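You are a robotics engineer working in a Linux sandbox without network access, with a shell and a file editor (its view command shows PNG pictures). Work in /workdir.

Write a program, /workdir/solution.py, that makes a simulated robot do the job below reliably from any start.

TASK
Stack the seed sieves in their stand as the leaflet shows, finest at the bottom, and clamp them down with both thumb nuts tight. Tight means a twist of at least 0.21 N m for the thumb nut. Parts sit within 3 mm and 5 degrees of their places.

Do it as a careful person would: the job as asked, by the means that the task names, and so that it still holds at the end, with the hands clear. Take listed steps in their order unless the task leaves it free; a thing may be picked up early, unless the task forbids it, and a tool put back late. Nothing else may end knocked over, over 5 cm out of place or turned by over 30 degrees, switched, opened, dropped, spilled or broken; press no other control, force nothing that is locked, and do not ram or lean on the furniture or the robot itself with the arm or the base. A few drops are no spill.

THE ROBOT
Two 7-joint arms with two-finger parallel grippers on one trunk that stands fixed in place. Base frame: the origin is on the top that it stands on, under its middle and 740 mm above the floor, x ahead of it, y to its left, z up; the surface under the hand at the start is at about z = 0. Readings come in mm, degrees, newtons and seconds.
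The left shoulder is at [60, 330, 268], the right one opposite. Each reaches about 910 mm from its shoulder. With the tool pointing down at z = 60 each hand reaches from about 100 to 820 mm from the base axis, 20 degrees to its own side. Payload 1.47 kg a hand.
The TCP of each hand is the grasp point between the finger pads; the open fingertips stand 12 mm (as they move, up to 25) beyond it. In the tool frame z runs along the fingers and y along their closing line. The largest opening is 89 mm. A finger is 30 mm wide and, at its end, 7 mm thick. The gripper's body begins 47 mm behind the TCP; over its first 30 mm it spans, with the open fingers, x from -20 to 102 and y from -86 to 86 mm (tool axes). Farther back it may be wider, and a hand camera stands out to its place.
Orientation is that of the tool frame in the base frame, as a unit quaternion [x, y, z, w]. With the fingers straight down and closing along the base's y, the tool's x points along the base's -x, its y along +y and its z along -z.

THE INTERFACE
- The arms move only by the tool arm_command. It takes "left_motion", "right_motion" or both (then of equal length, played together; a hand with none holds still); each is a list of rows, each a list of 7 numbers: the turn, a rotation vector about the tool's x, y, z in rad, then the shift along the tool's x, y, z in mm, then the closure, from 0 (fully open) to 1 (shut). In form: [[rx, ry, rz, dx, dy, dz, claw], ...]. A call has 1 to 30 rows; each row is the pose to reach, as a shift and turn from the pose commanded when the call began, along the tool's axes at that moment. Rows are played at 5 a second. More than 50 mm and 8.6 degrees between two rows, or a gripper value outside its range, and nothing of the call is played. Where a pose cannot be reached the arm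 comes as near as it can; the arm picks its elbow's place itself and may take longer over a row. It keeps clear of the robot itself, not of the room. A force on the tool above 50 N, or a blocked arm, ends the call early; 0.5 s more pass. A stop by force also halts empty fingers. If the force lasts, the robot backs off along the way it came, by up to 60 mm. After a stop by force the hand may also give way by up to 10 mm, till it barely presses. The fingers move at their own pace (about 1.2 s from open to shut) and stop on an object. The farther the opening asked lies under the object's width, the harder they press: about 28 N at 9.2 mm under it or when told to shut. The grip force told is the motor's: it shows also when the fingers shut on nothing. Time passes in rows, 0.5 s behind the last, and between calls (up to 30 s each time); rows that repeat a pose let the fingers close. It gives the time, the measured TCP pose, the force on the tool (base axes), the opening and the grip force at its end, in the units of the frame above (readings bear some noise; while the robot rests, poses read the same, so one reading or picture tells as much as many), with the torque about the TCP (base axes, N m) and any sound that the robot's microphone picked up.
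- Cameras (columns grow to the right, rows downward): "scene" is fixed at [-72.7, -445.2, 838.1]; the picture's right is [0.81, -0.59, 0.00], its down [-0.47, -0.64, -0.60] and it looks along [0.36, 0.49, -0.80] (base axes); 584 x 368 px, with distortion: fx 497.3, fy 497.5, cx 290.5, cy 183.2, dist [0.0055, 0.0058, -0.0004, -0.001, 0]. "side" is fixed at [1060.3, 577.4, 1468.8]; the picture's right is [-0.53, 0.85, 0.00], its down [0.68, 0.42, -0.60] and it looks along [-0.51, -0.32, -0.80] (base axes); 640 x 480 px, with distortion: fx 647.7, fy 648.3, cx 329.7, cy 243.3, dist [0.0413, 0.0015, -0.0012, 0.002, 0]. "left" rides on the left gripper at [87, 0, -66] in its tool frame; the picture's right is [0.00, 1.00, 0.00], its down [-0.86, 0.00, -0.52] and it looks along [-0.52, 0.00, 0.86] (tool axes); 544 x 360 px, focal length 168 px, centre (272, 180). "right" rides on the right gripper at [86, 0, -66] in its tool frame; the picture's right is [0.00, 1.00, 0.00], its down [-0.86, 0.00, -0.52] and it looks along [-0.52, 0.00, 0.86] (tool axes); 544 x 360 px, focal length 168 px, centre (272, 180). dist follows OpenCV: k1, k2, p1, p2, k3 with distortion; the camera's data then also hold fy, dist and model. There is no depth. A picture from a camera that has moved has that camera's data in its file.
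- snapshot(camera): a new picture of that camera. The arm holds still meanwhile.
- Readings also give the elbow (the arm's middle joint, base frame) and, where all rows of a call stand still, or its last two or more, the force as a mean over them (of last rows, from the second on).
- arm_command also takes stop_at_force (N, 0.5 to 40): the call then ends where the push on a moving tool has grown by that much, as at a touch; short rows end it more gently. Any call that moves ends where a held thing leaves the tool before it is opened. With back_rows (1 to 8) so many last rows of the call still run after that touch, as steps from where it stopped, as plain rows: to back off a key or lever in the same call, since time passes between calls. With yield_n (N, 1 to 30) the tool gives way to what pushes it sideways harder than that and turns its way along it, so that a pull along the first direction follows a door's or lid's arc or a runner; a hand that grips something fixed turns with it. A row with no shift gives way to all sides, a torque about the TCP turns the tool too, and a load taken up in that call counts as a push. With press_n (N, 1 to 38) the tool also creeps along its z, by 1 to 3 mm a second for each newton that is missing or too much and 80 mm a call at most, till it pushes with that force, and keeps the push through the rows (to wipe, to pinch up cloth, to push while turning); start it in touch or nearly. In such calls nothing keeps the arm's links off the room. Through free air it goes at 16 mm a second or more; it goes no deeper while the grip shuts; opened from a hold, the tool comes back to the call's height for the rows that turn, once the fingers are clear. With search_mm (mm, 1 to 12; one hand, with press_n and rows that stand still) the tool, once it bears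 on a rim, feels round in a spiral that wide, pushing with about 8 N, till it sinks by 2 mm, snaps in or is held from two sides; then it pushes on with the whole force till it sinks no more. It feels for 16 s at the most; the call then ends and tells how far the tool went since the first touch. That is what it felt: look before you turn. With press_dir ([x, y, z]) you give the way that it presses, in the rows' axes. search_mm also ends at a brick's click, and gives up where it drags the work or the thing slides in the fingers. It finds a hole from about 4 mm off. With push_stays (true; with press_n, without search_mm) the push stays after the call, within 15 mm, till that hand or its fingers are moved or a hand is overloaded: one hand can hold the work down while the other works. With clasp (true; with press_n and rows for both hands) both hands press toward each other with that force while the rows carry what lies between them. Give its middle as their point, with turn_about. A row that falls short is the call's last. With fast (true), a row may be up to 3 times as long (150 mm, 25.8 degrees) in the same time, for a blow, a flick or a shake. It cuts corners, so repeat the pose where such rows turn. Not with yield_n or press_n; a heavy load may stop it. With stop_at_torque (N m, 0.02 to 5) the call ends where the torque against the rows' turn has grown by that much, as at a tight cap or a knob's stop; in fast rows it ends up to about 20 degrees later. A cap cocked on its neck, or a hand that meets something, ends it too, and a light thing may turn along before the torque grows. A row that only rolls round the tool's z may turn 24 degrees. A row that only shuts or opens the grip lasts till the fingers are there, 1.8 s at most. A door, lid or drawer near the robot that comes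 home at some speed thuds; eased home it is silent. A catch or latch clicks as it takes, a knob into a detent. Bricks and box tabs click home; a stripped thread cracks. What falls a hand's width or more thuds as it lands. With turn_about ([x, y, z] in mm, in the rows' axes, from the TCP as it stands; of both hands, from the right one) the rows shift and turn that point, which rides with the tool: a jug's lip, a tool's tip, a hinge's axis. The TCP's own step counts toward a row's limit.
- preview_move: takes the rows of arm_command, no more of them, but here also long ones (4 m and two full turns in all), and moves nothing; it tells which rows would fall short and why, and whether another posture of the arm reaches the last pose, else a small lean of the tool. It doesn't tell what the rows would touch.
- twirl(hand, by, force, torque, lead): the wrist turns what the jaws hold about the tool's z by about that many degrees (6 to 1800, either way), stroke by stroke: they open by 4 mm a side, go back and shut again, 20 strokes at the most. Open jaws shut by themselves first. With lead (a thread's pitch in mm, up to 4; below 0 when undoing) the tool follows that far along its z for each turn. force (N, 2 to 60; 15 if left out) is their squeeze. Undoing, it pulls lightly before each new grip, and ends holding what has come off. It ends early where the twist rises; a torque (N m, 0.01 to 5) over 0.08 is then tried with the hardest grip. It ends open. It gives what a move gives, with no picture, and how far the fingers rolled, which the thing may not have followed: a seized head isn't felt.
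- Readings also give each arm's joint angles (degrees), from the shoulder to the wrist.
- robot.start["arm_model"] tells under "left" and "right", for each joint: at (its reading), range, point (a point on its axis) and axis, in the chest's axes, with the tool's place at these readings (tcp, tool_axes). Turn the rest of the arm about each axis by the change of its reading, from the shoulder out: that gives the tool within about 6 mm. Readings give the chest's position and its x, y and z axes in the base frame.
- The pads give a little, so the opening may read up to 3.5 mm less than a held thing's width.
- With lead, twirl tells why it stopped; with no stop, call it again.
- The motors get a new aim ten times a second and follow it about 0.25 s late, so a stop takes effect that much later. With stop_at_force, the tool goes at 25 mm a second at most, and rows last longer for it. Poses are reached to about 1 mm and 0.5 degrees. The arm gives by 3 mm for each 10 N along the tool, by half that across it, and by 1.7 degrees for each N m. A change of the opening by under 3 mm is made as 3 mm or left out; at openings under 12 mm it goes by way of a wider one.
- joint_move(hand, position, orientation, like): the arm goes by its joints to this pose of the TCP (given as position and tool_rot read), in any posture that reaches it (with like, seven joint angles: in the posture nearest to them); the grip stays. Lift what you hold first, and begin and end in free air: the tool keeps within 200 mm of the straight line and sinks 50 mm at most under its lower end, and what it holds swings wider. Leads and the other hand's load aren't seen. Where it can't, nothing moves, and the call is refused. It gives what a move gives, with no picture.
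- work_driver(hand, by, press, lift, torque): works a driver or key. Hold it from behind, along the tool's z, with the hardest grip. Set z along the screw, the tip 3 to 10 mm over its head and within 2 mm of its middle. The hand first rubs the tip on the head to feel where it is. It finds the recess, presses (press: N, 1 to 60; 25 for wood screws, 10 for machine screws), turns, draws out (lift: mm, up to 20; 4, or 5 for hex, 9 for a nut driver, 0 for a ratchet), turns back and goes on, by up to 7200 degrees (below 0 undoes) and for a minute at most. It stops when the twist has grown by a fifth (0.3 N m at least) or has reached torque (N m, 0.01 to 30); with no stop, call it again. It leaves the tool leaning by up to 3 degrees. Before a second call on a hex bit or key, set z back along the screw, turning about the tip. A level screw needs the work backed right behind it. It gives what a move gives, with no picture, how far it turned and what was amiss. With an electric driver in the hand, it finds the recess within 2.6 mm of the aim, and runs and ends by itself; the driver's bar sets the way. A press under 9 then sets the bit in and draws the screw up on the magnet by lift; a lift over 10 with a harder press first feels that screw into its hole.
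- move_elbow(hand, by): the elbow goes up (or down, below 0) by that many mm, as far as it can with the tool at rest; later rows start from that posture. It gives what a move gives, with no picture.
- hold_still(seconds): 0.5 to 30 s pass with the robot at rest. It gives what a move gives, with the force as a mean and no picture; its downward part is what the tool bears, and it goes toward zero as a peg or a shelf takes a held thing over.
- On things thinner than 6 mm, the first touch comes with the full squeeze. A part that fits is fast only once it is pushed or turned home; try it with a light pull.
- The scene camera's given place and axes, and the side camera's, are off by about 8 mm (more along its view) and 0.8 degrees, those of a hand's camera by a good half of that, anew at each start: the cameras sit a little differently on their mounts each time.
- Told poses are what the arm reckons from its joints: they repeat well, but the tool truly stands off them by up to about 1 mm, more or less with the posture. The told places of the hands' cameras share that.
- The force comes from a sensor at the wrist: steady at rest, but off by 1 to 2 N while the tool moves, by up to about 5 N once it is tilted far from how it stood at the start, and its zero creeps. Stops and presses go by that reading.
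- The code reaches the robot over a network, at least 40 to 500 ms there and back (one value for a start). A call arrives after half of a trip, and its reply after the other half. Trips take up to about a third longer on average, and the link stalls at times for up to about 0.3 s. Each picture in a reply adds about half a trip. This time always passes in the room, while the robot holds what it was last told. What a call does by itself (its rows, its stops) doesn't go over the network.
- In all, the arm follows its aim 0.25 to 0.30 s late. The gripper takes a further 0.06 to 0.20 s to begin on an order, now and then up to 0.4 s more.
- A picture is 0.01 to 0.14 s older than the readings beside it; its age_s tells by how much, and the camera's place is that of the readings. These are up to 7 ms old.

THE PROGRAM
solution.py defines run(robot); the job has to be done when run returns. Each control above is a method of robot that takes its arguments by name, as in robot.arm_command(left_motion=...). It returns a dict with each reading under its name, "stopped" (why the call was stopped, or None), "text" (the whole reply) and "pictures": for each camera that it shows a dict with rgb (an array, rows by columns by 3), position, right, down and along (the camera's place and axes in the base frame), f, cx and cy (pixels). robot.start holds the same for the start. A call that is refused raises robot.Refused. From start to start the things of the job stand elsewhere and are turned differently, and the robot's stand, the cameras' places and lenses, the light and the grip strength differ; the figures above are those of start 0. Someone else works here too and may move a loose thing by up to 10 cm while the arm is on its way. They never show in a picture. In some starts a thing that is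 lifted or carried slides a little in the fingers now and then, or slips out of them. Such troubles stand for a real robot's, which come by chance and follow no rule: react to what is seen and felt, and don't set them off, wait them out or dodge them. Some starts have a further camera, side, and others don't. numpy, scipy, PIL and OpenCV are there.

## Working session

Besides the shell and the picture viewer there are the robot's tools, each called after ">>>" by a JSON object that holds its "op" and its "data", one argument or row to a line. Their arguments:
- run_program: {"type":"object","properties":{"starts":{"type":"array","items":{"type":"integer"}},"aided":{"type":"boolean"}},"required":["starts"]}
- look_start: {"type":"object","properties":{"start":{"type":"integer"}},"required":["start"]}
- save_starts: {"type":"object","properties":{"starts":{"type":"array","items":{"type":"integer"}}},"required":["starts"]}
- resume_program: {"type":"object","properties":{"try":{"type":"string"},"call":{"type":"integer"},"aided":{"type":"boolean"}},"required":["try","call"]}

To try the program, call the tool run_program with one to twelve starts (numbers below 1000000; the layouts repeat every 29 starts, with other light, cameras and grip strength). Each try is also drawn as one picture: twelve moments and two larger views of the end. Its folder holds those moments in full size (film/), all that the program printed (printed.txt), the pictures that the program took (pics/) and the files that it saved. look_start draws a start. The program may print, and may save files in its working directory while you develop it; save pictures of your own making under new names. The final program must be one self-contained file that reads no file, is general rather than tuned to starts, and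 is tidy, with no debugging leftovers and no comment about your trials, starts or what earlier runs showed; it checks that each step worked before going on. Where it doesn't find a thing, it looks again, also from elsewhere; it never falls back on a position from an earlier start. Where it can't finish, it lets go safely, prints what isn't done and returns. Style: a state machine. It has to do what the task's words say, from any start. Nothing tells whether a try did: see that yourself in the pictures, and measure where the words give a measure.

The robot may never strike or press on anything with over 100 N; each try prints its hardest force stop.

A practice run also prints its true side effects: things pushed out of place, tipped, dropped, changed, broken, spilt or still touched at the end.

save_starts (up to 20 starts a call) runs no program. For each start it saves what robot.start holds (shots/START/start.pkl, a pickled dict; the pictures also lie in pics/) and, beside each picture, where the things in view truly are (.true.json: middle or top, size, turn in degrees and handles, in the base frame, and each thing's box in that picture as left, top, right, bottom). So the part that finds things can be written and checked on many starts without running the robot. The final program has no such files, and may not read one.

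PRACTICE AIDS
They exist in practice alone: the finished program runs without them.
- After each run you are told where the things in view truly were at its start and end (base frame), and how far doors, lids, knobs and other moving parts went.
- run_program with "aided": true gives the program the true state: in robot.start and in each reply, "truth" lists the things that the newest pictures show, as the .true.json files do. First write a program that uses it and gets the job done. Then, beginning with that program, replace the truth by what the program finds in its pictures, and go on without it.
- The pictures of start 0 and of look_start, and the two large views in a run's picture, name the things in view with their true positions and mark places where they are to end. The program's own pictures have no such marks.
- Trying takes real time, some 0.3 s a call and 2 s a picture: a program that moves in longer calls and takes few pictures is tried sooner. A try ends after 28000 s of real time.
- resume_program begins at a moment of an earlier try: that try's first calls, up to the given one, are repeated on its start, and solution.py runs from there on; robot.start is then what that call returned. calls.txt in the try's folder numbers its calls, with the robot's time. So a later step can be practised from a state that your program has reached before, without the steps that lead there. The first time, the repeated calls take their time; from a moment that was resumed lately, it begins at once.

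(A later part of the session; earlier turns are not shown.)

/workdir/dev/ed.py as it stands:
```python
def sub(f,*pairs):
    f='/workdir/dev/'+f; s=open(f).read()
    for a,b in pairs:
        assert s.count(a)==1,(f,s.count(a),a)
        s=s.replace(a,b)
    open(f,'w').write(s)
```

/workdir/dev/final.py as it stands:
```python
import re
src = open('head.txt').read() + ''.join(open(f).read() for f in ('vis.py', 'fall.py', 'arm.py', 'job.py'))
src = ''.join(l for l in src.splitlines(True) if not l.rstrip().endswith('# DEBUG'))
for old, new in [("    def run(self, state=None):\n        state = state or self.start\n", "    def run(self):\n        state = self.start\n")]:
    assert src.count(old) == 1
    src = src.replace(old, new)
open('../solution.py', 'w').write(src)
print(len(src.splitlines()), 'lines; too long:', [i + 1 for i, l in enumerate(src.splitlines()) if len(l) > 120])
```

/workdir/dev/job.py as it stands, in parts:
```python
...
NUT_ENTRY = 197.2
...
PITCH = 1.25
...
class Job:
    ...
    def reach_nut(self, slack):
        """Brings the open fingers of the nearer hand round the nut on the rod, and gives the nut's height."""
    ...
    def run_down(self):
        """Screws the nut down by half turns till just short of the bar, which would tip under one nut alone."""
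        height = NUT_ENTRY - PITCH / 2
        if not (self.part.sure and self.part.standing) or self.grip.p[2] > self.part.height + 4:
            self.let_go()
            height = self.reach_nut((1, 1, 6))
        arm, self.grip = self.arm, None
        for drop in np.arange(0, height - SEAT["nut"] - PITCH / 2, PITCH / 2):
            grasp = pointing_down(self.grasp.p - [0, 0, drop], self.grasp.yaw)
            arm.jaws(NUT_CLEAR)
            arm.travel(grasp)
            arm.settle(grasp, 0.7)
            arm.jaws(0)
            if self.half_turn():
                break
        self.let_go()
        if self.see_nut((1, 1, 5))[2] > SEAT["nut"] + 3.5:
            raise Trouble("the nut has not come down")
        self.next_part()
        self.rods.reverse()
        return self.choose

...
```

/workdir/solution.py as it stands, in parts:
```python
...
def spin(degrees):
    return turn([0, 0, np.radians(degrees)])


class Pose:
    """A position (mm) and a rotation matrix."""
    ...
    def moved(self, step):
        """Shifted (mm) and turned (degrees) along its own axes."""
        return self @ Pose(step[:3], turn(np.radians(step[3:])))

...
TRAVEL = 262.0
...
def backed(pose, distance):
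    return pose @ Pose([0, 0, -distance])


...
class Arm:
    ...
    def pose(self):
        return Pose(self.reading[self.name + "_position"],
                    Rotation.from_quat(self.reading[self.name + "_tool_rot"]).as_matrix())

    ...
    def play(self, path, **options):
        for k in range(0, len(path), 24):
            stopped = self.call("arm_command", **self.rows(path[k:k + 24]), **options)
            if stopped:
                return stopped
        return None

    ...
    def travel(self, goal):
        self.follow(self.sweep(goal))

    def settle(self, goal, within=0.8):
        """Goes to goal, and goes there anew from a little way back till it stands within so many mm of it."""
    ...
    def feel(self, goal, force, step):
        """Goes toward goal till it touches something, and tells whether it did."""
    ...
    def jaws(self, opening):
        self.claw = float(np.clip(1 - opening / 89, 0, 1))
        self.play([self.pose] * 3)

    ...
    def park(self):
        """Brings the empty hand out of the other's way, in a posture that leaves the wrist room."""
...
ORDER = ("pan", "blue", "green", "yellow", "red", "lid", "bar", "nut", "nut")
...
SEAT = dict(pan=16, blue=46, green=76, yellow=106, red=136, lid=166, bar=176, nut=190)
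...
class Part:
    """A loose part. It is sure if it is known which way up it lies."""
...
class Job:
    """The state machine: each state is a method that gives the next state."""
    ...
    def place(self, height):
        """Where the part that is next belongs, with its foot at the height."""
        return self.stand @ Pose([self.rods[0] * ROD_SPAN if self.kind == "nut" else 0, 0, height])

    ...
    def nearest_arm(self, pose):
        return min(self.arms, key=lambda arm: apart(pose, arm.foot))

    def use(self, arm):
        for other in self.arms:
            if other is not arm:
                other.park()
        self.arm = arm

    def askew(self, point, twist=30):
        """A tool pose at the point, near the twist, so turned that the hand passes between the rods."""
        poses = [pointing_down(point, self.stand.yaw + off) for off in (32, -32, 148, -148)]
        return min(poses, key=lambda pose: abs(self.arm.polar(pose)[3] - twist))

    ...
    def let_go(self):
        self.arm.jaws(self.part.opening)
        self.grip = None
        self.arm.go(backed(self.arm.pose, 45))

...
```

```bash
cd /workdir; ls dev/*.py | tr '\n' ' '; echo; grep -n "def _probe\|def _exp\|_EXP" runs/033_start32/solution.py | tail -5; tail -32 runs/033_start32/solution.py | cut -c1-220; grep -E "probe|twist|torque" runs/033_start32/log.txt | tail -12 | cut -c1-250
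```

```text
dev/arm.py dev/brief.py dev/ed.py dev/exp1.py dev/exp_drop.py dev/exp_fall.py dev/exp_mis.py dev/exp_t.py dev/exp_tail.py dev/exp_u.py dev/fall.py dev/fd.py dev/final.py dev/final_v1.py dev/job.py dev/job_v1.py dev/nutcases.py dev/ortho.py dev/rep.py dev/t1.py dev/t2.py dev/t3.py dev/t4.py dev/t5.py dev/t6.py dev/t_cal.py dev/t_cal2.py dev/t_cal3.py dev/t_close.py dev/t_dbg.py dev/t_dbg2.py dev/t_find.py dev/t_label.py dev/t_leaf.py dev/t_nut.py dev/t_rod.py dev/t_shape.py dev/tail.py dev/tv.py dev/view.py dev/vis.py dev/xlib.py dev/xlib2.py 
1390:_J = [None]; _SAVE = True; _STATES = {}; _RESUME = None; _EXP = None
1429:        _EXP(job) if _EXP else job.run(state)
1444:def _probe(job):
1452:def _EXP(job):
    _J[0] = job
    try:
        _EXP(job) if _EXP else job.run(state)
        print('END', job.done, int(_T[0]))
    except Exception:
        log(_tb.format_exc()); print('EXC', job.done, _tb.format_exc()[-150:])
def _tr(job, names, low=50):
    r = job.robot.r.snapshot(camera=job.arm.name)
    log('      T', ' | '.join(f"{t['name'][-5:]} {t['centre']} y{t['yaw']} t{t['tilt']} {t['foot_top_z']}" for t in r['truth'] if any(n in t['name'] for n in names) and t['centre'][2] > low))
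def _F(job):
    arm = job.arm
    log('   at', arm.pose.p, arm.pose.yaw, arm.pose.tilt, arm.reading[arm.name + '_ft_force'], arm.reading[arm.name + '_torque'], arm.opening, arm.reading[arm.name + '_joint angles'])
_RESUME = b'gASVFBUAAAAAAABNJAEojAd0aWdodGVulH2UKIwDYXJtlIwDQXJtlIwEbGVmdJSGlIwFc3RhbmSUjARQb3NllIwWbnVtcHkuX2NvcmUubXVsdGlhcnJheZSMDF9yZWNvbnN0cnVjdJSTlIwFbnVtcHmUjAduZGFycmF5lJOUSwCFlEMBYpSHlFKUKEsBSwOFlGgLjAVkdHlwZZST
def _truth(job):
    r = job.robot.r.snapshot(camera=job.arm.name); p = job.arm.pose.p
    n = min([t for t in r['truth'] if 'nut' in t['name']], key=lambda t: np.linalg.norm(t['centre'] - p))
    return n['centre'], n['yaw'], [(t['centre'][:2], t['yaw'], t['tilt']) for t in r['truth'] if 'bar' in t['name']]
def _probe(job):
    job.reach_nut((2, 2, 2)); arm = job.arm
    t0 = np.array(arm.reading[arm.name + '_torque']); arm.jaws(0); out = []
    for a in range(3, 46, 3):
        arm.play([arm.pose.moved([0, 0, 0, 0, 0, 3])] * 2)
        out.append(f"{arm.reading[arm.name + '_torque'][2] - t0[2]:.2f}<{_truth(job)[1]:.0f}>")
    log('probe', ' '.join(out)); job.let_go(); job.rods.reverse()
    for a in job.arms: a.park()
def _EXP(job):
    for n in range(8):
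        job.reach_nut((2, 2, 2)); arm = job.arm
        a = _truth(job); r = job.twirl(300, torque=0.29, force=60); log('NUT', n, arm.name, r, a, _truth(job))
        job.let_go(); job.rods.reverse()
        for a in job.arms: a.park()
        if n == 3: _probe(job); _probe(job)
 846.2 c306    ! twirl fingers rolled: 194.0 | strokes: 3 | stopped: the twist at the wrist rose to the torque asked for
 880.0 c315    ! twirl fingers rolled: 1.0 | strokes: 2 | stopped: the twist at the wrist rose to the torque asked for
 911.9 c324    ! twirl fingers rolled: 1.0 | strokes: 2 | stopped: the twist at the wrist rose to the torque asked for
 958.4 c348 probe 0.31<137> 0.28<137> 0.26<137> 0.17<137> 0.20<137> 0.18<137> 0.11<137> 0.09<137> 0.05<137> 0.20<137> 0.28<137> 0.20<136> 0.18<136> 0.25<136> 0.18<136>
1002.2 c372 probe 0.24<131> 0.31<131> 0.27<131> 0.23<131> 0.23<131> 0.16<131> 0.14<131> 0.12<131> 0.06<131> 0.04<131> 0.27<131> 0.32<131> 0.29<131> 0.22<131> 0.19<131>
1035.2 c381    ! twirl fingers rolled: 1.0 | strokes: 2 | stopped: the twist at the wrist rose to the torque asked for
1069.3 c391    ! twirl fingers rolled: 1.0 | strokes: 2 | stopped: the twist at the wrist rose to the torque asked for
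1170.3 c413    ! twirl fingers rolled: 1.0 | strokes: 2 | stopped: the twist at the wrist rose to the torque asked for
```

```bash
cd /workdir; cat > dev/probe_tail.py <<'E'


class _R:
    def __init__(s, robot):
        s.r = robot
        s.start = dict(robot.start, pictures={h: robot.snapshot(camera=h)["pictures"][h] for h in ("left", "right")})
    def __getattr__(s, n):
        return getattr(s.r, n)


def run(robot):
    job = Job(_R(robot))
    truth = lambda cam="scene": robot.snapshot(camera=cam)["truth"]
    things = truth()
    print([(t["name"][-7:], t["centre"], t["tilt"], t.get("foot_top_z")) for t in things if any(k in t["name"] for k in ("bar", "lid", "red", "nut"))])
    stand = [t for t in things if "stand" in t["name"]][0]
    job.stand = Pose([*stand["centre"][:2], 0], spin(stand["yaw"]))
    job.done, job.part = len(ORDER), Part("nut", Pose([0, 0, 0]))
    for _ in range(2):
        job.use(job.nearest_arm(job.place(0)))
        arm = job.arm
        arm.park()
        arm.claw = 1 - 54 / 89
        arm.travel(job.askew(job.place(TRAVEL + 10).p, -90 * arm.side))
        grasp = job.askew(job.place(SEAT["nut"] + 30).p, -90 * arm.side)
        arm.settle(backed(grasp, 25), 0.7)
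        arm.feel(grasp, 6, 3)
        zero = arm.reading[arm.name + "_torque"][2]
        arm.jaws(0)
        out = []
        for _ in range(9):
            nut = min([t for t in truth(arm.name) if "nut" in t["name"]], key=lambda t: np.linalg.norm(t["centre"] - arm.pose.p))
            out.append(f"{arm.reading[arm.name + '_torque'][2] - zero:.2f}<{nut['yaw']:.0f}>")
            arm.play([arm.pose.moved([0, 0, 0, 0, 0, 1.0])] * 2)
        print(nut["centre"], " ".join(out))
        job.let_go()
        arm.park()
        job.rods.reverse()
E
cat dev/final_v1.py dev/probe_tail.py > solution.py
```

```text
(no output)
```

>>> {"op": "resume_program", "data": {
  "try": "039_start56",
  "call": 457,
  "aided": true
}}

```text
start 56: the program crashed; ended at 936 s after 3 calls; force stops 0; side effects: none; picture: runs/040_start56/film.png
truly, at the start (base frame, mm): catch pan middle [403.0, -212.0, 18.0], turned 17.0 degrees; blue seed sieve middle [401.0, 433.0, 18.0], turned 49.0 degrees; green seed sieve middle [476.0, -82.0, 18.0], turned 94.0 degrees; yellow seed sieve middle [504.0, 222.0, 18.0], turned 175.0 degrees; red seed sieve middle [176.0, -76.0, 18.0], turned -48.0 degrees; sieve lid middle [237.0, 230.0, 18.0], turned -74.0 degrees; clamp bar middle [167.0, 55.0, 7.0], turned 150.0 degrees; thumb nut middle [310.0, -135.0, 12.0], turned -3.0 degrees; thumb nut middle [333.0, 264.0, 12.0], turned -24.0 degrees; sieve stand middle [370.0, 100.0, 100.0], turned -90.0 degrees; seed sieve leaflet middle [694.0, 56.0, 133.0], turned -80.0 degrees
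truly, at the end (base frame, mm): catch pan middle [370.0, 100.0, 34.0], turned 27.0 degrees; blue seed sieve middle [371.0, 100.0, 64.0], turned 2.0 degrees; green seed sieve middle [370.0, 100.0, 94.0], turned 88.0 degrees; yellow seed sieve middle [370.0, 99.0, 124.0], turned -99.0 degrees; red seed sieve middle [370.0, 100.0, 154.0], turned -86.0 degrees; sieve lid middle [370.0, 99.0, 183.0], turned -72.0 degrees; clamp bar middle [371.0, 99.0, 183.0], turned 90.0 degrees; thumb nut middle [370.0, 43.0, 200.0], turned 110.0 degrees; thumb nut middle [370.0, 157.0, 202.0], turned 57.0 degrees
[('d sieve', [370.0, 100.0, 154.0], 1, [135.0, 172.0]), ('eve lid', [370.0, 99.0, 183.0], 1, [165.0, 201.0]), ('amp bar', [371.0, 99.0, 183.0], 1, [174.0, 191.0]), ('umb nut', [370.0, 43.0, 200.0], 0, [188.0, 212.0]), ('umb nut', [370.0, 157.0, 202.0], 0, [191.0, 214.0])]
Traceback (most recent call last):
  File "solution.py", line 1373, in run
    stand = [t for t in things if "stand" in t["name"]][0]
            ~~~~~~~~~~~~~~~~~~~~~~~~~~~~~~~~~~~~~~~~~~~^^^
IndexError: list index out of range
```

```bash
cd /workdir; sed -i 's/if "stand" in t\["name"\]\]\[0\]/if "pan" in t["name"]][0]/; s/spin(stand\["yaw"\])/spin(-90)/' dev/probe_tail.py; cat dev/final_v1.py dev/probe_tail.py > solution.py
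```

```text
(no output)
```

>>> {"op": "resume_program", "data": {
  "try": "039_start56",
  "call": 457,
  "aided": true
}}

```text
start 56: the program ran to its end; ended at 1001 s after 59 calls; force stops 0; side effects: none; picture: runs/041_start56/film.png
truly, at the start (base frame, mm): catch pan middle [403.0, -212.0, 18.0], turned 17.0 degrees; blue seed sieve middle [401.0, 433.0, 18.0], turned 49.0 degrees; green seed sieve middle [476.0, -82.0, 18.0], turned 94.0 degrees; yellow seed sieve middle [504.0, 222.0, 18.0], turned 175.0 degrees; red seed sieve middle [176.0, -76.0, 18.0], turned -48.0 degrees; sieve lid middle [237.0, 230.0, 18.0], turned -74.0 degrees; clamp bar middle [167.0, 55.0, 7.0], turned 150.0 degrees; thumb nut middle [310.0, -135.0, 12.0], turned -3.0 degrees; thumb nut middle [333.0, 264.0, 12.0], turned -24.0 degrees; sieve stand middle [370.0, 100.0, 100.0], turned -90.0 degrees; seed sieve leaflet middle [694.0, 56.0, 133.0], turned -80.0 degrees
truly, at the end (base frame, mm): catch pan middle [370.0, 100.0, 34.0], turned 27.0 degrees; blue seed sieve middle [371.0, 100.0, 64.0], turned 2.0 degrees; green seed sieve middle [370.0, 100.0, 94.0], turned 88.0 degrees; yellow seed sieve middle [370.0, 100.0, 124.0], turned -99.0 degrees; red seed sieve middle [370.0, 100.0, 154.0], turned -86.0 degrees; sieve lid middle [370.0, 100.0, 183.0], turned -72.0 degrees; clamp bar middle [371.0, 99.0, 183.0], turned 90.0 degrees; thumb nut middle [370.0, 43.0, 200.0], turned 109.0 degrees; thumb nut middle [370.0, 157.0, 202.0], turned 56.0 degrees
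[('d sieve', [370.0, 100.0, 154.0], 1, [135.0, 172.0]), ('eve lid', [370.0, 99.0, 183.0], 1, [165.0, 201.0]), ('amp bar', [371.0, 99.0, 183.0], 1, [174.0, 191.0]), ('umb nut', [370.0, 43.0, 200.0], 0, [188.0, 212.0]), ('umb nut', [370.0, 157.0, 202.0], 0, [191.0, 214.0])]
[370.0, 43.0, 200.0] 0.01<110> 0.17<109> 0.32<109> 0.36<109> 0.34<109> 0.29<109> 0.29<109> 0.26<109> 0.26<109>
[370.0, 157.0, 202.0] -0.02<57> 0.25<57> 0.28<57> 0.25<57> 0.27<57> 0.24<57> 0.24<56> 0.21<56> 0.18<56>
```

```bash
cd /workdir; cp dev/final_v1.py solution.py; for d in runs/038*; do echo -n "$(basename $d): "; awk '/== run_down/{printf "| rd "} /== tighten/{printf "| t "} /  nut \[/{s=$0; sub(/.*nut \[/,"",s); sub(/\].*/,"",s); n=split(s,a," "); printf "%s ", a[n]} /twirl fingers/{s=$0; sub(/.*rolled: /,"",s); sub(/ .*/,"",s); printf "(%d) ", s}' $d/log.txt; echo; done; sed -n '/^3[3-9][0-9] \|^4[01][0-9] /p' runs/039_start56/calls.txt | awk '{printf "%s:%s ", $2, substr($4,1,1)}' | cut -c1-1200
```

```text
038_start41: | rd 190.4 | rd 191.2 | t 190.8 (258) 189.6 | t 191.0 (182) 190.3 | t 190.6 (1) 190.9 
038_start42: | rd 190.8 | rd 195.9 190.5 | t 189.6 (300) 189.2 | t 191.0 (300) 189.4 | t 188.9 (1) 188.8 | t 190.2 (58) 190.2 | t 188.9 (0) 188.6 
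038_start43: | rd 189.8 | rd 190.4 | t 190.0 (239) 189.9 | t 190.5 (180) 189.5 | t 189.2 (0) 189.4 
038_start44: | rd 190.4 | rd 190.4 | t 190.6 (281) 189.0 | t 191.3 (156) 190.0 | t 189.8 (1) 189.7 
038_start45: | rd 189.7 | rd 189.5 | t 191.1 (252) 189.2 | t 189.4 (174) 189.0 | t 190.3 (0) 190.1 
038_start46: | rd 190.8 | rd 190.1 | t 191.4 (252) 189.3 | t 190.7 (174) 189.9 | t 190.4 (1) 190.5 
038_start47: | rd 190.8 | rd 189.6 | t 190.7 (271) 189.4 | t 190.5 (152) 189.0 | t 190.0 (0) 189.9 
038_start48: | rd 190.8 | rd 190.9 | t 190.9 (252) 189.7 | t 190.8 (173) 190.2 | t 190.7 (1) 190.5 
038_start49: | rd 190.4 | rd 189.8 | t 190.8 (300) 189.5 | t 190.4 (199) 189.6 | t 190.4 (1) 190.5 
038_start50: | rd 190.1 | rd 190.9 | t 190.7 (272) 189.7 | t 190.3 (180) 190.3 | t 190.1 (1) 189.9 
038_start51: | rd 190.0 | rd 190.0 | t 191.3 (300) 189.5 | t 190.8 (196) 190.4 | t 190.7 (1) 190.9 
038_start52: | rd 190.2 | rd 196.6 190.7 | t 190.6 (300) 189.3 | t 191.0 (174) 190.1 | t 190.0 (1) 190.2 
610.9:a 612.1:a 612.3:s 614.0:a 615.4:a 615.6:s 617.1:a 618.8:a 620.8:a 622.6:a 624.3:a 626.1:a 629.0:a 632.2:a 633.7:a 635.0:a 636.8:a 638.4:a 640.0:a 642.8:j 646.0:a 646.2:s 647.7:a 650.3:a 651.8:a 653.2:a 654.5:a 656.5:a 659.7:a 661.4:a 667.0:a 668.4:a 669.7:a 671.5:a 673.2:a 675.2:a 678.3:a 680.1:a 685.6:a 687.0:a 688.3:a 690.3:a 693.5:a 695.6:a 701.2:a 702.5:a 703.9:a 705.7:a 709.1:a 710.8:a 716.4:a 717.8:a 719.1:a 720.9:a 722.6:a 724.4:a 726.4:a 729.5:a 731.3:a 736.9:a 738.2:a 739.5:a 741.3:a 743.2:a 746.4:a 748.6:a 754.1:a 755.5:a 756.9:a 758.6:a 760.4:a 762.4:a 765.5:a 767.7:a 773.2:a 774.6:a 776.0:a 777.7:a 780.9:a 783.3:a 784.8:a 785.0:s 786.8:a 789.6:j 793.5:a 793.9:s 795.4:a 798.0:a 818.7:t 820.5:a 
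```

```bash
cd /workdir; python3 - <<'P'
import glob
for d in sorted(glob.glob('runs/039*')):
    L=[l.split() for l in open(d+'/calls.txt') if l[0].isdigit()]
    t=[float(l[1]) for l in L]; s=''
    for i in range(1,len(L)):
        dt=t[i]-t[i-1]; n=L[i][3]
        if n=='joint_move': s+='|'
        elif n=='twirl': s+=f'T{dt:.0f}'
        elif n=='arm_command' and 5.2<dt<6.3: s+='h'
    print(d[-7:], s[-48:])
P
sed -n '/^2[5-9][0-9] \|^3[0-9][0-9] \|^4[01][0-9] /p' runs/039_start56/calls.txt | awk '{printf "%s%.1f ", substr($4,1,1), $2-p; p=$2}' | sed 's/a//g' | cut -c1-1000; echo; grep -c "torque" runs/038*/log.txt | tr '\n' ' '; grep -h "arm_command.*\(torque\|twist\)" runs/038*/log.txt | cut -c1-200 | head
```

```text
start53 |hhh|hhh|hhhhhhhhhhh|h|hhhhhhhhhhh|T30|hT20|T14|
start54 h|hhhhhhhhhhh|hhhhhhhhhhh|T30|hT19|T26|hT16|T14|
start55 |h||||||h|hhhhhhhhhhh|hhhhhhhhhhh|hT31|T20|hT14|
start56 |||h|h|hh|hhhhhhhhhhh|h|hhhhhhh|T21|T18|T22|T15|
start57 |h|h|h|h|h|hhhhhhhhh|h|hhhhhhhhhhh|T29|hT20|T14|
start58 h|h||hh|hhhhhhhhhhh|hhhhhhhhhhhhhh|T20|hT19|T14|
start59 |||h||h|hhhhhhhhhhh|hh|hhhhhhhhhhh|T30|hT20|T14|
start60 ||||hh|hhhhhhhhhhh|hhh|hhhhhhhhhhh|T30|hT20|T14|
start61 |||hh|hhhhhhhhhhh|hhhhhhhhhhh|hT14|T21|hT14|T14|
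start62 |h|||||||h|hhhhhhhhhhhh|hhhhhhhhhhh|T30|T20|T14|
start63 |h||||||||h|hhhhhhhhhhh|hhhhhhhhhhh|T29|T32|T13|
start64 |hh|||hhh|hhhhhhhhhhh|hhhhhhhhhhh|hT20|T22|hT15|
422.8 1.8 5.5 1.4 1.3 2.0 3.1 1.8 5.5 1.4 1.3 2.0 3.4 2.1 5.6 1.4 1.3 2.0 3.1 1.8 5.5 1.4 1.4 1.7 3.6 1.7 5.6 1.4 1.3 2.0 3.2 1.9 5.6 1.3 1.4 1.9 3.2 1.8 5.5 1.2 1.3 2.0 3.2 1.8 5.6 1.3 1.4 2.0 3.9 2.5 5.6 1.2 1.3 2.0 3.2 1.7 5.7 1.4 1.3 1.8 3.1 1.8 1.6 s0.2 1.7 j3.0 p0.2 3.2 s0.2 2.3 s0.3 1.5 3.7 s0.3 2.1 s0.2 2.5 s0.2 3.5 s0.2 5.7 1.2 s0.2 1.7 1.4 s0.2 1.5 1.7 2.0 1.8 1.7 1.8 2.9 3.2 1.5 1.3 1.8 1.6 1.6 j2.8 3.2 s0.2 1.5 2.6 1.5 1.4 1.3 2.0 3.2 1.7 5.6 1.4 1.3 1.8 1.7 2.0 3.1 1.8 5.5 1.4 1.3 2.0 3.2 2.1 5.6 1.3 1.4 1.8 3.4 1.7 5.6 1.4 1.3 1.8 1.7 1.8 2.0 3.1 1.8 5.6 1.3 1.3 1.8 1.9 3.2 2.2 5.5 1.4 1.4 1.7 1.8 2.0 3.1 2.2 5.5 1.4 1.4 1.7 3.2 2.4 1.5 s0.2 1.8 j2.8 3.9 s0.4 1.5 2.6 t20.7 1.8 

runs/038_start41/log.txt:3 runs/038_start42/log.txt:3 runs/038_start43/log.txt:3 runs/038_start44/log.txt:3 runs/038_start45/log.txt:3 runs/038_start46/log.txt:3 runs/038_start47/log.txt:3 runs/038_start48/log.txt:3 runs/038_start49/log.txt:2 runs/038_start50/log.txt:3 runs/038_start51/log.txt:2 runs/038_start52/log.txt:2 
```

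```bash
cd /workdir/dev; python3 - <<'P'
from ed import sub
sub('job.py', ('''        height = NUT_ENTRY - PITCH / 2
        if not (self.part.sure and self.part.standing) or self.grip.p[2] > self.part.height + 4:
            self.let_go()
            height = self.reach_nut((1, 1, 6))
''', '''        just_threaded = self.part.sure and self.part.standing
        height = NUT_ENTRY - PITCH / 2
        if not just_threaded or self.grip.p[2] > self.part.height + 4:
            self.let_go()
            seen = self.reach_nut((1, 1, 6))
            height = height if just_threaded else seen
'''))
P
python3 final.py; cd ..; python3 -m py_compile solution.py; diff dev/final_v1.py solution.py; cp solution.py dev/final_v2.py
```

```text
1359 lines; too long: []
1280a1281
>         just_threaded = self.part.sure and self.part.standing
1282c1283
<         if not (self.part.sure and self.part.standing) or self.grip.p[2] > self.part.height + 4:
---
>         if not just_threaded or self.grip.p[2] > self.part.height + 4:
1284c1285,1286
<             height = self.reach_nut((1, 1, 6))
---
>             seen = self.reach_nut((1, 1, 6))
>             height = height if just_threaded else seen
```

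>>> {"op": "run_program", "data": {
  "starts": [56],
  "aided": false
}}

```text
start 56: the program ran to its end; ended at 898 s after 439 calls; force stops 0; side effects: none; picture: runs/042_start56/film.png
truly, at the start (base frame, mm): catch pan middle [403.0, -212.0, 18.0], turned 17.0 degrees; blue seed sieve middle [401.0, 433.0, 18.0], turned 49.0 degrees; green seed sieve middle [476.0, -82.0, 18.0], turned 94.0 degrees; yellow seed sieve middle [504.0, 222.0, 18.0], turned 175.0 degrees; red seed sieve middle [176.0, -76.0, 18.0], turned -48.0 degrees; sieve lid middle [237.0, 230.0, 18.0], turned -74.0 degrees; clamp bar middle [167.0, 55.0, 7.0], turned 150.0 degrees; thumb nut middle [310.0, -135.0, 12.0], turned -3.0 degrees; thumb nut middle [333.0, 264.0, 12.0], turned -24.0 degrees; sieve stand middle [370.0, 100.0, 100.0], turned -90.0 degrees; seed sieve leaflet middle [694.0, 56.0, 133.0], turned -80.0 degrees
truly, at the end (base frame, mm): catch pan middle [370.0, 100.0, 34.0], turned 27.0 degrees; blue seed sieve middle [370.0, 100.0, 64.0], turned 3.0 degrees; green seed sieve middle [370.0, 100.0, 94.0], turned 92.0 degrees; yellow seed sieve middle [371.0, 100.0, 123.0], turned -99.0 degrees; red seed sieve middle [371.0, 99.0, 153.0], turned -86.0 degrees; sieve lid middle [371.0, 98.0, 183.0], turned -72.0 degrees; clamp bar middle [370.0, 100.0, 182.0], turned 90.0 degrees; thumb nut middle [370.0, 43.0, 201.0], turned -60.0 degrees; thumb nut middle [370.0, 157.0, 201.0], turned 64.0 degrees
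The sieves are stacked and both nuts are tight.
```

>>> {"op": "run_program", "data": {
  "starts": [65,66,67,68,69,70,71,72,73,74,75,76],
  "aided": false
}}

```text
start 65: the program ran to its end; ended at 1034 s after 471 calls; force stops 0; side effects: none; picture: runs/043_start65/film.png
truly, at the start (base frame, mm): catch pan middle [248.0, -401.0, 18.0], turned 104.0 degrees; blue seed sieve middle [350.0, 265.0, 18.0], turned 90.0 degrees; green seed sieve middle [454.0, -202.0, 18.0], turned 104.0 degrees; yellow seed sieve middle [396.0, 120.0, 18.0], turned 138.0 degrees; red seed sieve middle [340.0, -216.0, 18.0], turned 87.0 degrees; sieve lid middle [260.0, 107.0, 18.0], turned 101.0 degrees; clamp bar middle [183.0, -117.0, 7.0], turned 85.0 degrees; thumb nut middle [308.0, -306.0, 12.0], turned 105.0 degrees; thumb nut middle [424.0, 216.0, 12.0], turned 85.0 degrees; seed sieve leaflet middle [625.0, -148.0, 133.0], turned -93.0 degrees; sieve stand middle [370.0, -50.0, 100.0], turned -90.0 degrees
truly, at the end (base frame, mm): catch pan middle [370.0, -50.0, 34.0], turned 149.0 degrees; blue seed sieve middle [371.0, -50.0, 64.0], turned 74.0 degrees; green seed sieve middle [371.0, -50.0, 94.0], turned 114.0 degrees; yellow seed sieve middle [370.0, -50.0, 123.0], turned 140.0 degrees; red seed sieve middle [370.0, -50.0, 153.0], turned 90.0 degrees; sieve lid middle [370.0, -50.0, 183.0], turned 121.0 degrees; clamp bar middle [370.0, -49.0, 182.0], turned 90.0 degrees; thumb nut middle [370.0, -107.0, 201.0], turned 172.0 degrees; thumb nut middle [370.0, 7.0, 201.0], turned 73.0 degrees
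The sieves are stacked and both nuts are tight.

start 66: the program ran to its end; ended at 1057 s after 549 calls; force stops 0; side effects: none; picture: runs/043_start66/film.png
truly, at the start (base frame, mm): catch pan middle [424.0, -334.0, 18.0], turned -118.0 degrees; blue seed sieve middle [156.0, 194.0, 18.0], turned -15.0 degrees; green seed sieve middle [413.0, -161.0, 18.0], turned 35.0 degrees; yellow seed sieve middle [466.0, 189.0, 18.0], turned 58.0 degrees; red seed sieve middle [291.0, -244.0, 18.0], turned -64.0 degrees; sieve lid middle [340.0, 161.0, 18.0], turned 77.0 degrees; clamp bar middle [137.0, -19.0, 7.0], turned -107.0 degrees; thumb nut middle [274.0, -365.0, 12.0], turned 71.0 degrees; thumb nut middle [323.0, 332.0, 12.0], turned -59.0 degrees; seed sieve leaflet middle [668.0, -18.0, 133.0], turned -84.0 degrees; sieve stand middle [370.0, 0.0, 100.0], turned -90.0 degrees
truly, at the end (base frame, mm): catch pan middle [370.0, -1.0, 34.0], turned -89.0 degrees; blue seed sieve middle [371.0, -1.0, 64.0], turned 66.0 degrees; green seed sieve middle [371.0, -1.0, 94.0], turned 39.0 degrees; yellow seed sieve middle [371.0, -1.0, 123.0], turned 47.0 degrees; red seed sieve middle [371.0, -1.0, 153.0], turned -54.0 degrees; sieve lid middle [372.0, -1.0, 183.0], turned 65.0 degrees; clamp bar middle [371.0, 0.0, 182.0], turned -90.0 degrees; thumb nut middle [370.0, -57.0, 201.0], turned 44.0 degrees; thumb nut middle [370.0, 57.0, 201.0], turned 29.0 degrees
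carry (blue): stopped in row 4 (left hand): the held thing left the tool; the commanded pose is now the measured one
The sieves are stacked and both nuts are tight.

start 67: the program ran to its end; ended at 1109 s after 557 calls; force stops 0; side effects: none; picture: runs/043_start67/film.png
truly, at the start (base frame, mm): catch pan middle [422.0, -267.0, 18.0], turned 17.0 degrees; blue seed sieve middle [305.0, 375.0, 18.0], turned -152.0 degrees; green seed sieve middle [387.0, -125.0, 18.0], turned -55.0 degrees; yellow seed sieve middle [460.0, 155.0, 18.0], turned -2.0 degrees; red seed sieve middle [238.0, -165.0, 18.0], turned -19.0 degrees; sieve lid middle [232.0, 215.0, 18.0], turned 64.0 degrees; clamp bar middle [212.0, 48.0, 7.0], turned -84.0 degrees; thumb nut middle [132.0, -197.0, 12.0], turned 135.0 degrees; thumb nut middle [400.0, 288.0, 12.0], turned 40.0 degrees; sieve stand middle [320.0, 50.0, 100.0], turned -90.0 degrees; seed sieve leaflet middle [644.0, -27.0, 133.0], turned -92.0 degrees
truly, at the end (base frame, mm): catch pan middle [320.0, 50.0, 34.0], turned 33.0 degrees; blue seed sieve middle [321.0, 50.0, 64.0], turned 168.0 degrees; green seed sieve middle [321.0, 50.0, 94.0], turned -57.0 degrees; yellow seed sieve middle [320.0, 50.0, 124.0], turned -7.0 degrees; red seed sieve middle [320.0, 50.0, 153.0], turned -33.0 degrees; sieve lid middle [320.0, 50.0, 183.0], turned 89.0 degrees; clamp bar middle [320.0, 50.0, 182.0], turned -90.0 degrees; thumb nut middle [320.0, -7.0, 201.0], turned 135.0 degrees; thumb nut middle [320.0, 107.0, 201.0], turned 17.0 degrees
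The sieves are stacked and both nuts are tight.

start 68: the program ran to its end; ended at 997 s after 464 calls; force stops 0; side effects: none; picture: runs/043_start68/film.png
truly, at the start (base frame, mm): catch pan middle [470.0, -423.0, 18.0], turned -128.0 degrees; blue seed sieve middle [216.0, 193.0, 18.0], turned -15.0 degrees; green seed sieve middle [357.0, -258.0, 18.0], turned -8.0 degrees; yellow seed sieve middle [470.0, 110.0, 18.0], turned -71.0 degrees; red seed sieve middle [134.0, -141.0, 18.0], turned -90.0 degrees; sieve lid middle [137.0, 73.0, 18.0], turned -114.0 degrees; clamp bar middle [502.0, -178.0, 7.0], turned 90.0 degrees; thumb nut middle [232.0, -238.0, 12.0], turned -41.0 degrees; thumb nut middle [397.0, 276.0, 12.0], turned 15.0 degrees; sieve stand middle [370.0, -50.0, 100.0], turned -90.0 degrees; seed sieve leaflet middle [688.0, -103.0, 133.0], turned -98.0 degrees
truly, at the end (base frame, mm): catch pan middle [371.0, -50.0, 34.0], turned -89.0 degrees; blue seed sieve middle [370.0, -49.0, 64.0], turned -1.0 degrees; green seed sieve middle [370.0, -50.0, 94.0], turned 8.0 degrees; yellow seed sieve middle [370.0, -50.0, 123.0], turned -70.0 degrees; red seed sieve middle [371.0, -49.0, 153.0], turned -128.0 degrees; sieve lid middle [370.0, -50.0, 183.0], turned -71.0 degrees; clamp bar middle [370.0, -50.0, 182.0], turned 90.0 degrees; thumb nut middle [370.0, -107.0, 201.0], turned 15.0 degrees; thumb nut middle [370.0, 7.0, 201.0], turned 11.0 degrees
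The sieves are stacked and both nuts are tight.

start 69: the program ran to its end; ended at 1906 s after 992 calls; force stops 0; side effects: none; picture: runs/043_start69/film.png
truly, at the start (base frame, mm): catch pan middle [434.0, -341.0, 18.0], turned -47.0 degrees; blue seed sieve middle [316.0, 223.0, 18.0], turned -98.0 degrees; green seed sieve middle [440.0, -210.0, 18.0], turned -129.0 degrees; yellow seed sieve middle [436.0, 156.0, 18.0], turned 158.0 degrees; red seed sieve middle [293.0, -211.0, 18.0], turned -129.0 degrees; sieve lid middle [116.0, -141.0, 18.0], turned -97.0 degrees; clamp bar middle [169.0, 135.0, 7.0], turned 174.0 degrees; thumb nut middle [71.0, -224.0, 12.0], turned 114.0 degrees; thumb nut middle [484.0, 343.0, 12.0], turned 9.0 degrees; seed sieve leaflet middle [647.0, -112.0, 133.0], turned -82.0 degrees; sieve stand middle [320.0, 0.0, 100.0], turned -90.0 degrees
truly, at the end (base frame, mm): catch pan middle [320.0, 0.0, 34.0], turned -20.0 degrees; blue seed sieve middle [320.0, 0.0, 64.0], turned -101.0 degrees; green seed sieve middle [320.0, 0.0, 94.0], turned -119.0 degrees; yellow seed sieve middle [320.0, 1.0, 124.0], turned 154.0 degrees; red seed sieve middle [320.0, 2.0, 154.0], turned -131.0 degrees; sieve lid middle [320.0, 1.0, 183.0], turned -138.0 degrees; clamp bar middle [321.0, 0.0, 183.0], turned 90.0 degrees; thumb nut middle [546.0, -185.0, 16.0], turned 8.0 degrees; thumb nut middle [320.0, 57.0, 202.0], turned -80.0 degrees
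carry (nut): stopped in row 6 (right hand): the held thing left the tool; the commanded pose is now the measured one
nudge (nut): there is no room to grasp the part
nudge (nut): there is no room to grasp the part
nudge (nut): there is no room to grasp the part
nudge (nut): there is no room to grasp the part
nudge (nut): there is no room to grasp the part
nudge (nut): there is no room to grasp the part
nudge (nut): there is no room to grasp the part
nudge (nut): there is no room to grasp the part
Not done: nut, tightening the nuts.

start 70: the program ran to its end; ended at 943 s after 516 calls; force stops 0; side effects: none; picture: runs/043_start70/film.png
truly, at the start (base frame, mm): catch pan middle [217.0, -324.0, 18.0], turned -119.0 degrees; blue seed sieve middle [346.0, 367.0, 18.0], turned -118.0 degrees; green seed sieve middle [305.0, -104.0, 18.0], turned -95.0 degrees; yellow seed sieve middle [460.0, 230.0, 18.0], turned 113.0 degrees; red seed sieve middle [112.0, 32.0, 18.0], turned 2.0 degrees; sieve lid middle [205.0, 218.0, 18.0], turned -22.0 degrees; clamp bar middle [238.0, 78.0, 7.0], turned -70.0 degrees; thumb nut middle [353.0, -201.0, 12.0], turned 175.0 degrees; thumb nut middle [551.0, 274.0, 12.0], turned -114.0 degrees; sieve stand middle [370.0, 50.0, 100.0], turned -90.0 degrees; seed sieve leaflet middle [694.0, 49.0, 133.0], turned -89.0 degrees
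truly, at the end (base frame, mm): catch pan middle [370.0, 50.0, 34.0], turned -118.0 degrees; blue seed sieve middle [371.0, 50.0, 64.0], turned -149.0 degrees; green seed sieve middle [370.0, 50.0, 94.0], turned -116.0 degrees; yellow seed sieve middle [370.0, 50.0, 124.0], turned 96.0 degrees; red seed sieve middle [370.0, 50.0, 153.0], turned 52.0 degrees; sieve lid middle [370.0, 51.0, 183.0], turned -78.0 degrees; clamp bar middle [370.0, 50.0, 182.0], turned -90.0 degrees; thumb nut middle [370.0, -7.0, 201.0], turned -117.0 degrees; thumb nut middle [370.0, 107.0, 201.0], turned 178.0 degrees
The sieves are stacked and both nuts are tight.

start 71: the program ran to its end; ended at 882 s after 489 calls; force stops 0; side effects: none; picture: runs/043_start71/film.png
truly, at the start (base frame, mm): catch pan middle [467.0, -220.0, 18.0], turned 174.0 degrees; blue seed sieve middle [224.0, 390.0, 18.0], turned -104.0 degrees; green seed sieve middle [448.0, -58.0, 18.0], turned 71.0 degrees; yellow seed sieve middle [411.0, 282.0, 18.0], turned -102.0 degrees; red seed sieve middle [337.0, -87.0, 18.0], turned -80.0 degrees; sieve lid middle [182.0, 17.0, 18.0], turned -119.0 degrees; clamp bar middle [145.0, 205.0, 7.0], turned 79.0 degrees; thumb nut middle [253.0, -118.0, 12.0], turned -11.0 degrees; thumb nut middle [444.0, 401.0, 12.0], turned 55.0 degrees; sieve stand middle [370.0, 100.0, 100.0], turned -90.0 degrees; seed sieve leaflet middle [641.0, 196.0, 133.0], turned -94.0 degrees
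truly, at the end (base frame, mm): catch pan middle [370.0, 100.0, 34.0], turned -175.0 degrees; blue seed sieve middle [371.0, 100.0, 64.0], turned -117.0 degrees; green seed sieve middle [370.0, 100.0, 94.0], turned 65.0 degrees; yellow seed sieve middle [371.0, 100.0, 124.0], turned -123.0 degrees; red seed sieve middle [371.0, 100.0, 153.0], turned -93.0 degrees; sieve lid middle [370.0, 100.0, 183.0], turned -80.0 degrees; clamp bar middle [370.0, 100.0, 182.0], turned 91.0 degrees; thumb nut middle [370.0, 43.0, 201.0], turned -79.0 degrees; thumb nut middle [370.0, 157.0, 201.0], turned 129.0 degrees
The sieves are stacked and both nuts are tight.

start 72: the program ran to its end; ended at 997 s after 516 calls; force stops 0; side effects: none; picture: runs/043_start72/film.png
truly, at the start (base frame, mm): catch pan middle [400.0, -376.0, 18.0], turned 24.0 degrees; blue seed sieve middle [298.0, 296.0, 18.0], turned 173.0 degrees; green seed sieve middle [440.0, -254.0, 18.0], turned -72.0 degrees; yellow seed sieve middle [411.0, 115.0, 18.0], turned 85.0 degrees; red seed sieve middle [219.0, -244.0, 18.0], turned -111.0 degrees; sieve lid middle [191.0, 111.0, 18.0], turned -90.0 degrees; clamp bar middle [204.0, -80.0, 7.0], turned -174.0 degrees; thumb nut middle [264.0, -365.0, 12.0], turned -87.0 degrees; thumb nut middle [498.0, 252.0, 12.0], turned 67.0 degrees; sieve stand middle [370.0, -100.0, 100.0], turned -90.0 degrees; seed sieve leaflet middle [649.0, -118.0, 133.0], turned -100.0 degrees
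truly, at the end (base frame, mm): catch pan middle [370.0, -100.0, 34.0], turned 57.0 degrees; blue seed sieve middle [371.0, -100.0, 64.0], turned 133.0 degrees; green seed sieve middle [371.0, -100.0, 94.0], turned -62.0 degrees; yellow seed sieve middle [370.0, -100.0, 124.0], turned 86.0 degrees; red seed sieve middle [370.0, -100.0, 153.0], turned -143.0 degrees; sieve lid middle [370.0, -101.0, 183.0], turned -59.0 degrees; clamp bar middle [370.0, -100.0, 182.0], turned -90.0 degrees; thumb nut middle [369.0, -157.0, 201.0], turned -91.0 degrees; thumb nut middle [370.0, -43.0, 201.0], turned 167.0 degrees
The sieves are stacked and both nuts are tight.

start 73: the program ran to its end; ended at 970 s after 488 calls; force stops 0; side effects: none; picture: runs/043_start73/film.png
truly, at the start (base frame, mm): catch pan middle [487.0, -316.0, 18.0], turned 1.0 degrees; blue seed sieve middle [336.0, 415.0, 18.0], turned 2.0 degrees; green seed sieve middle [511.0, -159.0, 18.0], turned -110.0 degrees; yellow seed sieve middle [467.0, 241.0, 18.0], turned 97.0 degrees; red seed sieve middle [155.0, -133.0, 18.0], turned -42.0 degrees; sieve lid middle [313.0, 198.0, 18.0], turned -82.0 degrees; clamp bar middle [154.0, -12.0, 7.0], turned 150.0 degrees; thumb nut middle [304.0, -193.0, 12.0], turned -52.0 degrees; thumb nut middle [310.0, 337.0, 12.0], turned 26.0 degrees; sieve stand middle [370.0, 0.0, 100.0], turned -90.0 degrees; seed sieve leaflet middle [715.0, 12.0, 133.0], turned -88.0 degrees
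truly, at the end (base frame, mm): catch pan middle [370.0, 0.0, 34.0], turned 30.0 degrees; blue seed sieve middle [370.0, 0.0, 64.0], turned -84.0 degrees; green seed sieve middle [371.0, 0.0, 94.0], turned -175.0 degrees; yellow seed sieve middle [370.0, 0.0, 124.0], turned 81.0 degrees; red seed sieve middle [370.0, 0.0, 153.0], turned -81.0 degrees; sieve lid middle [369.0, 0.0, 183.0], turned -79.0 degrees; clamp bar middle [370.0, 0.0, 182.0], turned 90.0 degrees; thumb nut middle [370.0, -57.0, 201.0], turned -107.0 degrees; thumb nut middle [370.0, 57.0, 201.0], turned 107.0 degrees
carry (green): stopped in row 4 (right hand): the held thing left the tool; the commanded pose is now the measured one
The sieves are stacked and both nuts are tight.

start 74: the program ran to its end; ended at 1051 s after 516 calls; force stops 0; side effects: none; picture: runs/043_start74/film.png
truly, at the start (base frame, mm): catch pan middle [505.0, -27.0, 18.0], turned 9.0 degrees; blue seed sieve middle [299.0, 318.0, 18.0], turned -101.0 degrees; green seed sieve middle [507.0, -198.0, 18.0], turned -87.0 degrees; yellow seed sieve middle [383.0, 184.0, 18.0], turned -152.0 degrees; red seed sieve middle [375.0, -237.0, 18.0], turned 47.0 degrees; sieve lid middle [199.0, 133.0, 18.0], turned -87.0 degrees; clamp bar middle [146.0, -17.0, 7.0], turned -42.0 degrees; thumb nut middle [237.0, -181.0, 12.0], turned -68.0 degrees; thumb nut middle [503.0, 312.0, 12.0], turned 151.0 degrees; sieve stand middle [370.0, 0.0, 100.0], turned -90.0 degrees; seed sieve leaflet middle [702.0, 79.0, 133.0], turned -99.0 degrees
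truly, at the end (base frame, mm): catch pan middle [370.0, 0.0, 34.0], turned 13.0 degrees; blue seed sieve middle [371.0, 0.0, 64.0], turned -128.0 degrees; green seed sieve middle [371.0, 0.0, 94.0], turned -76.0 degrees; yellow seed sieve middle [370.0, 0.0, 123.0], turned -147.0 degrees; red seed sieve middle [370.0, 0.0, 153.0], turned 52.0 degrees; sieve lid middle [370.0, 1.0, 183.0], turned -72.0 degrees; clamp bar middle [369.0, 0.0, 182.0], turned -90.0 degrees; thumb nut middle [370.0, -57.0, 201.0], turned -26.0 degrees; thumb nut middle [370.0, 57.0, 201.0], turned 122.0 degrees
take (lid): stopped in row 6 (left hand): the held thing left the tool; the commanded pose is now the measured one
The sieves are stacked and both nuts are tight.

start 75: the program ran to its end; ended at 935 s after 453 calls; force stops 0; side effects: none; picture: runs/043_start75/film.png
truly, at the start (base frame, mm): catch pan middle [530.0, -341.0, 18.0], turned -71.0 degrees; blue seed sieve middle [437.0, 403.0, 18.0], turned 45.0 degrees; green seed sieve middle [508.0, -162.0, 18.0], turned -128.0 degrees; yellow seed sieve middle [410.0, 176.0, 18.0], turned -83.0 degrees; red seed sieve middle [207.0, -210.0, 18.0], turned -106.0 degrees; sieve lid middle [233.0, 152.0, 18.0], turned -8.0 degrees; clamp bar middle [139.0, -37.0, 7.0], turned 57.0 degrees; thumb nut middle [313.0, -297.0, 12.0], turned -141.0 degrees; thumb nut middle [507.0, 297.0, 12.0], turned 119.0 degrees; sieve stand middle [370.0, 0.0, 100.0], turned -90.0 degrees; seed sieve leaflet middle [696.0, 13.0, 133.0], turned -95.0 degrees
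truly, at the end (base frame, mm): catch pan middle [371.0, 0.0, 34.0], turned -42.0 degrees; blue seed sieve middle [371.0, -1.0, 64.0], turned 6.0 degrees; green seed sieve middle [371.0, 0.0, 94.0], turned -117.0 degrees; yellow seed sieve middle [371.0, -1.0, 124.0], turned -84.0 degrees; red seed sieve middle [372.0, -1.0, 153.0], turned -61.0 degrees; sieve lid middle [371.0, -2.0, 183.0], turned 13.0 degrees; clamp bar middle [370.0, 0.0, 182.0], turned 90.0 degrees; thumb nut middle [370.0, -57.0, 201.0], turned -162.0 degrees; thumb nut middle [370.0, 57.0, 201.0], turned -146.0 degrees
The sieves are stacked and both nuts are tight.

start 76: the program ran to its end; ended at 1028 s after 512 calls; force stops 0; side effects: none; picture: runs/043_start76/film.png
truly, at the start (base frame, mm): catch pan middle [392.0, -325.0, 18.0], turned -90.0 degrees; blue seed sieve middle [193.0, 386.0, 18.0], turned 42.0 degrees; green seed sieve middle [394.0, -103.0, 18.0], turned -163.0 degrees; yellow seed sieve middle [325.0, 243.0, 18.0], turned -92.0 degrees; red seed sieve middle [262.0, -195.0, 18.0], turned -141.0 degrees; sieve lid middle [155.0, 216.0, 18.0], turned 7.0 degrees; clamp bar middle [136.0, 25.0, 7.0], turned -119.0 degrees; thumb nut middle [290.0, -299.0, 12.0], turned -91.0 degrees; thumb nut middle [376.0, 397.0, 12.0], turned -90.0 degrees; seed sieve leaflet middle [629.0, 104.0, 133.0], turned -102.0 degrees; sieve stand middle [320.0, 50.0, 100.0], turned -90.0 degrees
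truly, at the end (base frame, mm): catch pan middle [321.0, 50.0, 34.0], turned -62.0 degrees; blue seed sieve middle [321.0, 50.0, 64.0], turned 21.0 degrees; green seed sieve middle [321.0, 50.0, 94.0], turned -172.0 degrees; yellow seed sieve middle [321.0, 50.0, 123.0], turned -101.0 degrees; red seed sieve middle [321.0, 51.0, 153.0], turned -149.0 degrees; sieve lid middle [320.0, 50.0, 183.0], turned 20.0 degrees; clamp bar middle [320.0, 50.0, 182.0], turned -90.0 degrees; thumb nut middle [320.0, -7.0, 201.0], turned -118.0 degrees; thumb nut middle [320.0, 107.0, 201.0], turned -25.0 degrees
The sieves are stacked and both nuts are tight.
```

```bash
cd /workdir; ls runs/043_start69/pics | wc -l; ls runs/043_start69/pics | tail -30 | grep png | tr '\n' ' '; echo; awk '$4=="snapshot"{printf "%s:%s ", $1,$2}' runs/043_start69/calls.txt | cut -d' ' -f75-125
```

```text
518
943_right.png 946_right.png 948_right.png 950_right.png 952_right.png 956_left.png 958_left.png 960_left.png 967_right.png 972_right.png 977_right.png 982_right.png 992_right.png 994_right.png 999_left.png 
247:439.6 255:455.1 261:464.6 263:467.3 266:473.1 268:475.7 270:478.6 272:482.9 275:490.6 278:494.1 351:675.6 414:703.7 416:706.7 419:714.6 421:717.4 423:720.5 435:747.2 437:750.0 440:755.7 442:758.2 444:761.1 451:775.6 453:778.7 458:791.1 460:794.2 462:798.7 464:802.8 466:806.7 470:814.9 472:819.2 474:823.1 476:827.9 478:833.2 480:837.7 484:846.7 486:852.0 488:856.5 495:872.2 500:880.5 505:888.4 510:896.5 519:917.9 521:921.0 526:933.5 528:936.6 530:940.9 532:945.2 534:949.2 538:957.4 540:961.7 542:965.6
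```

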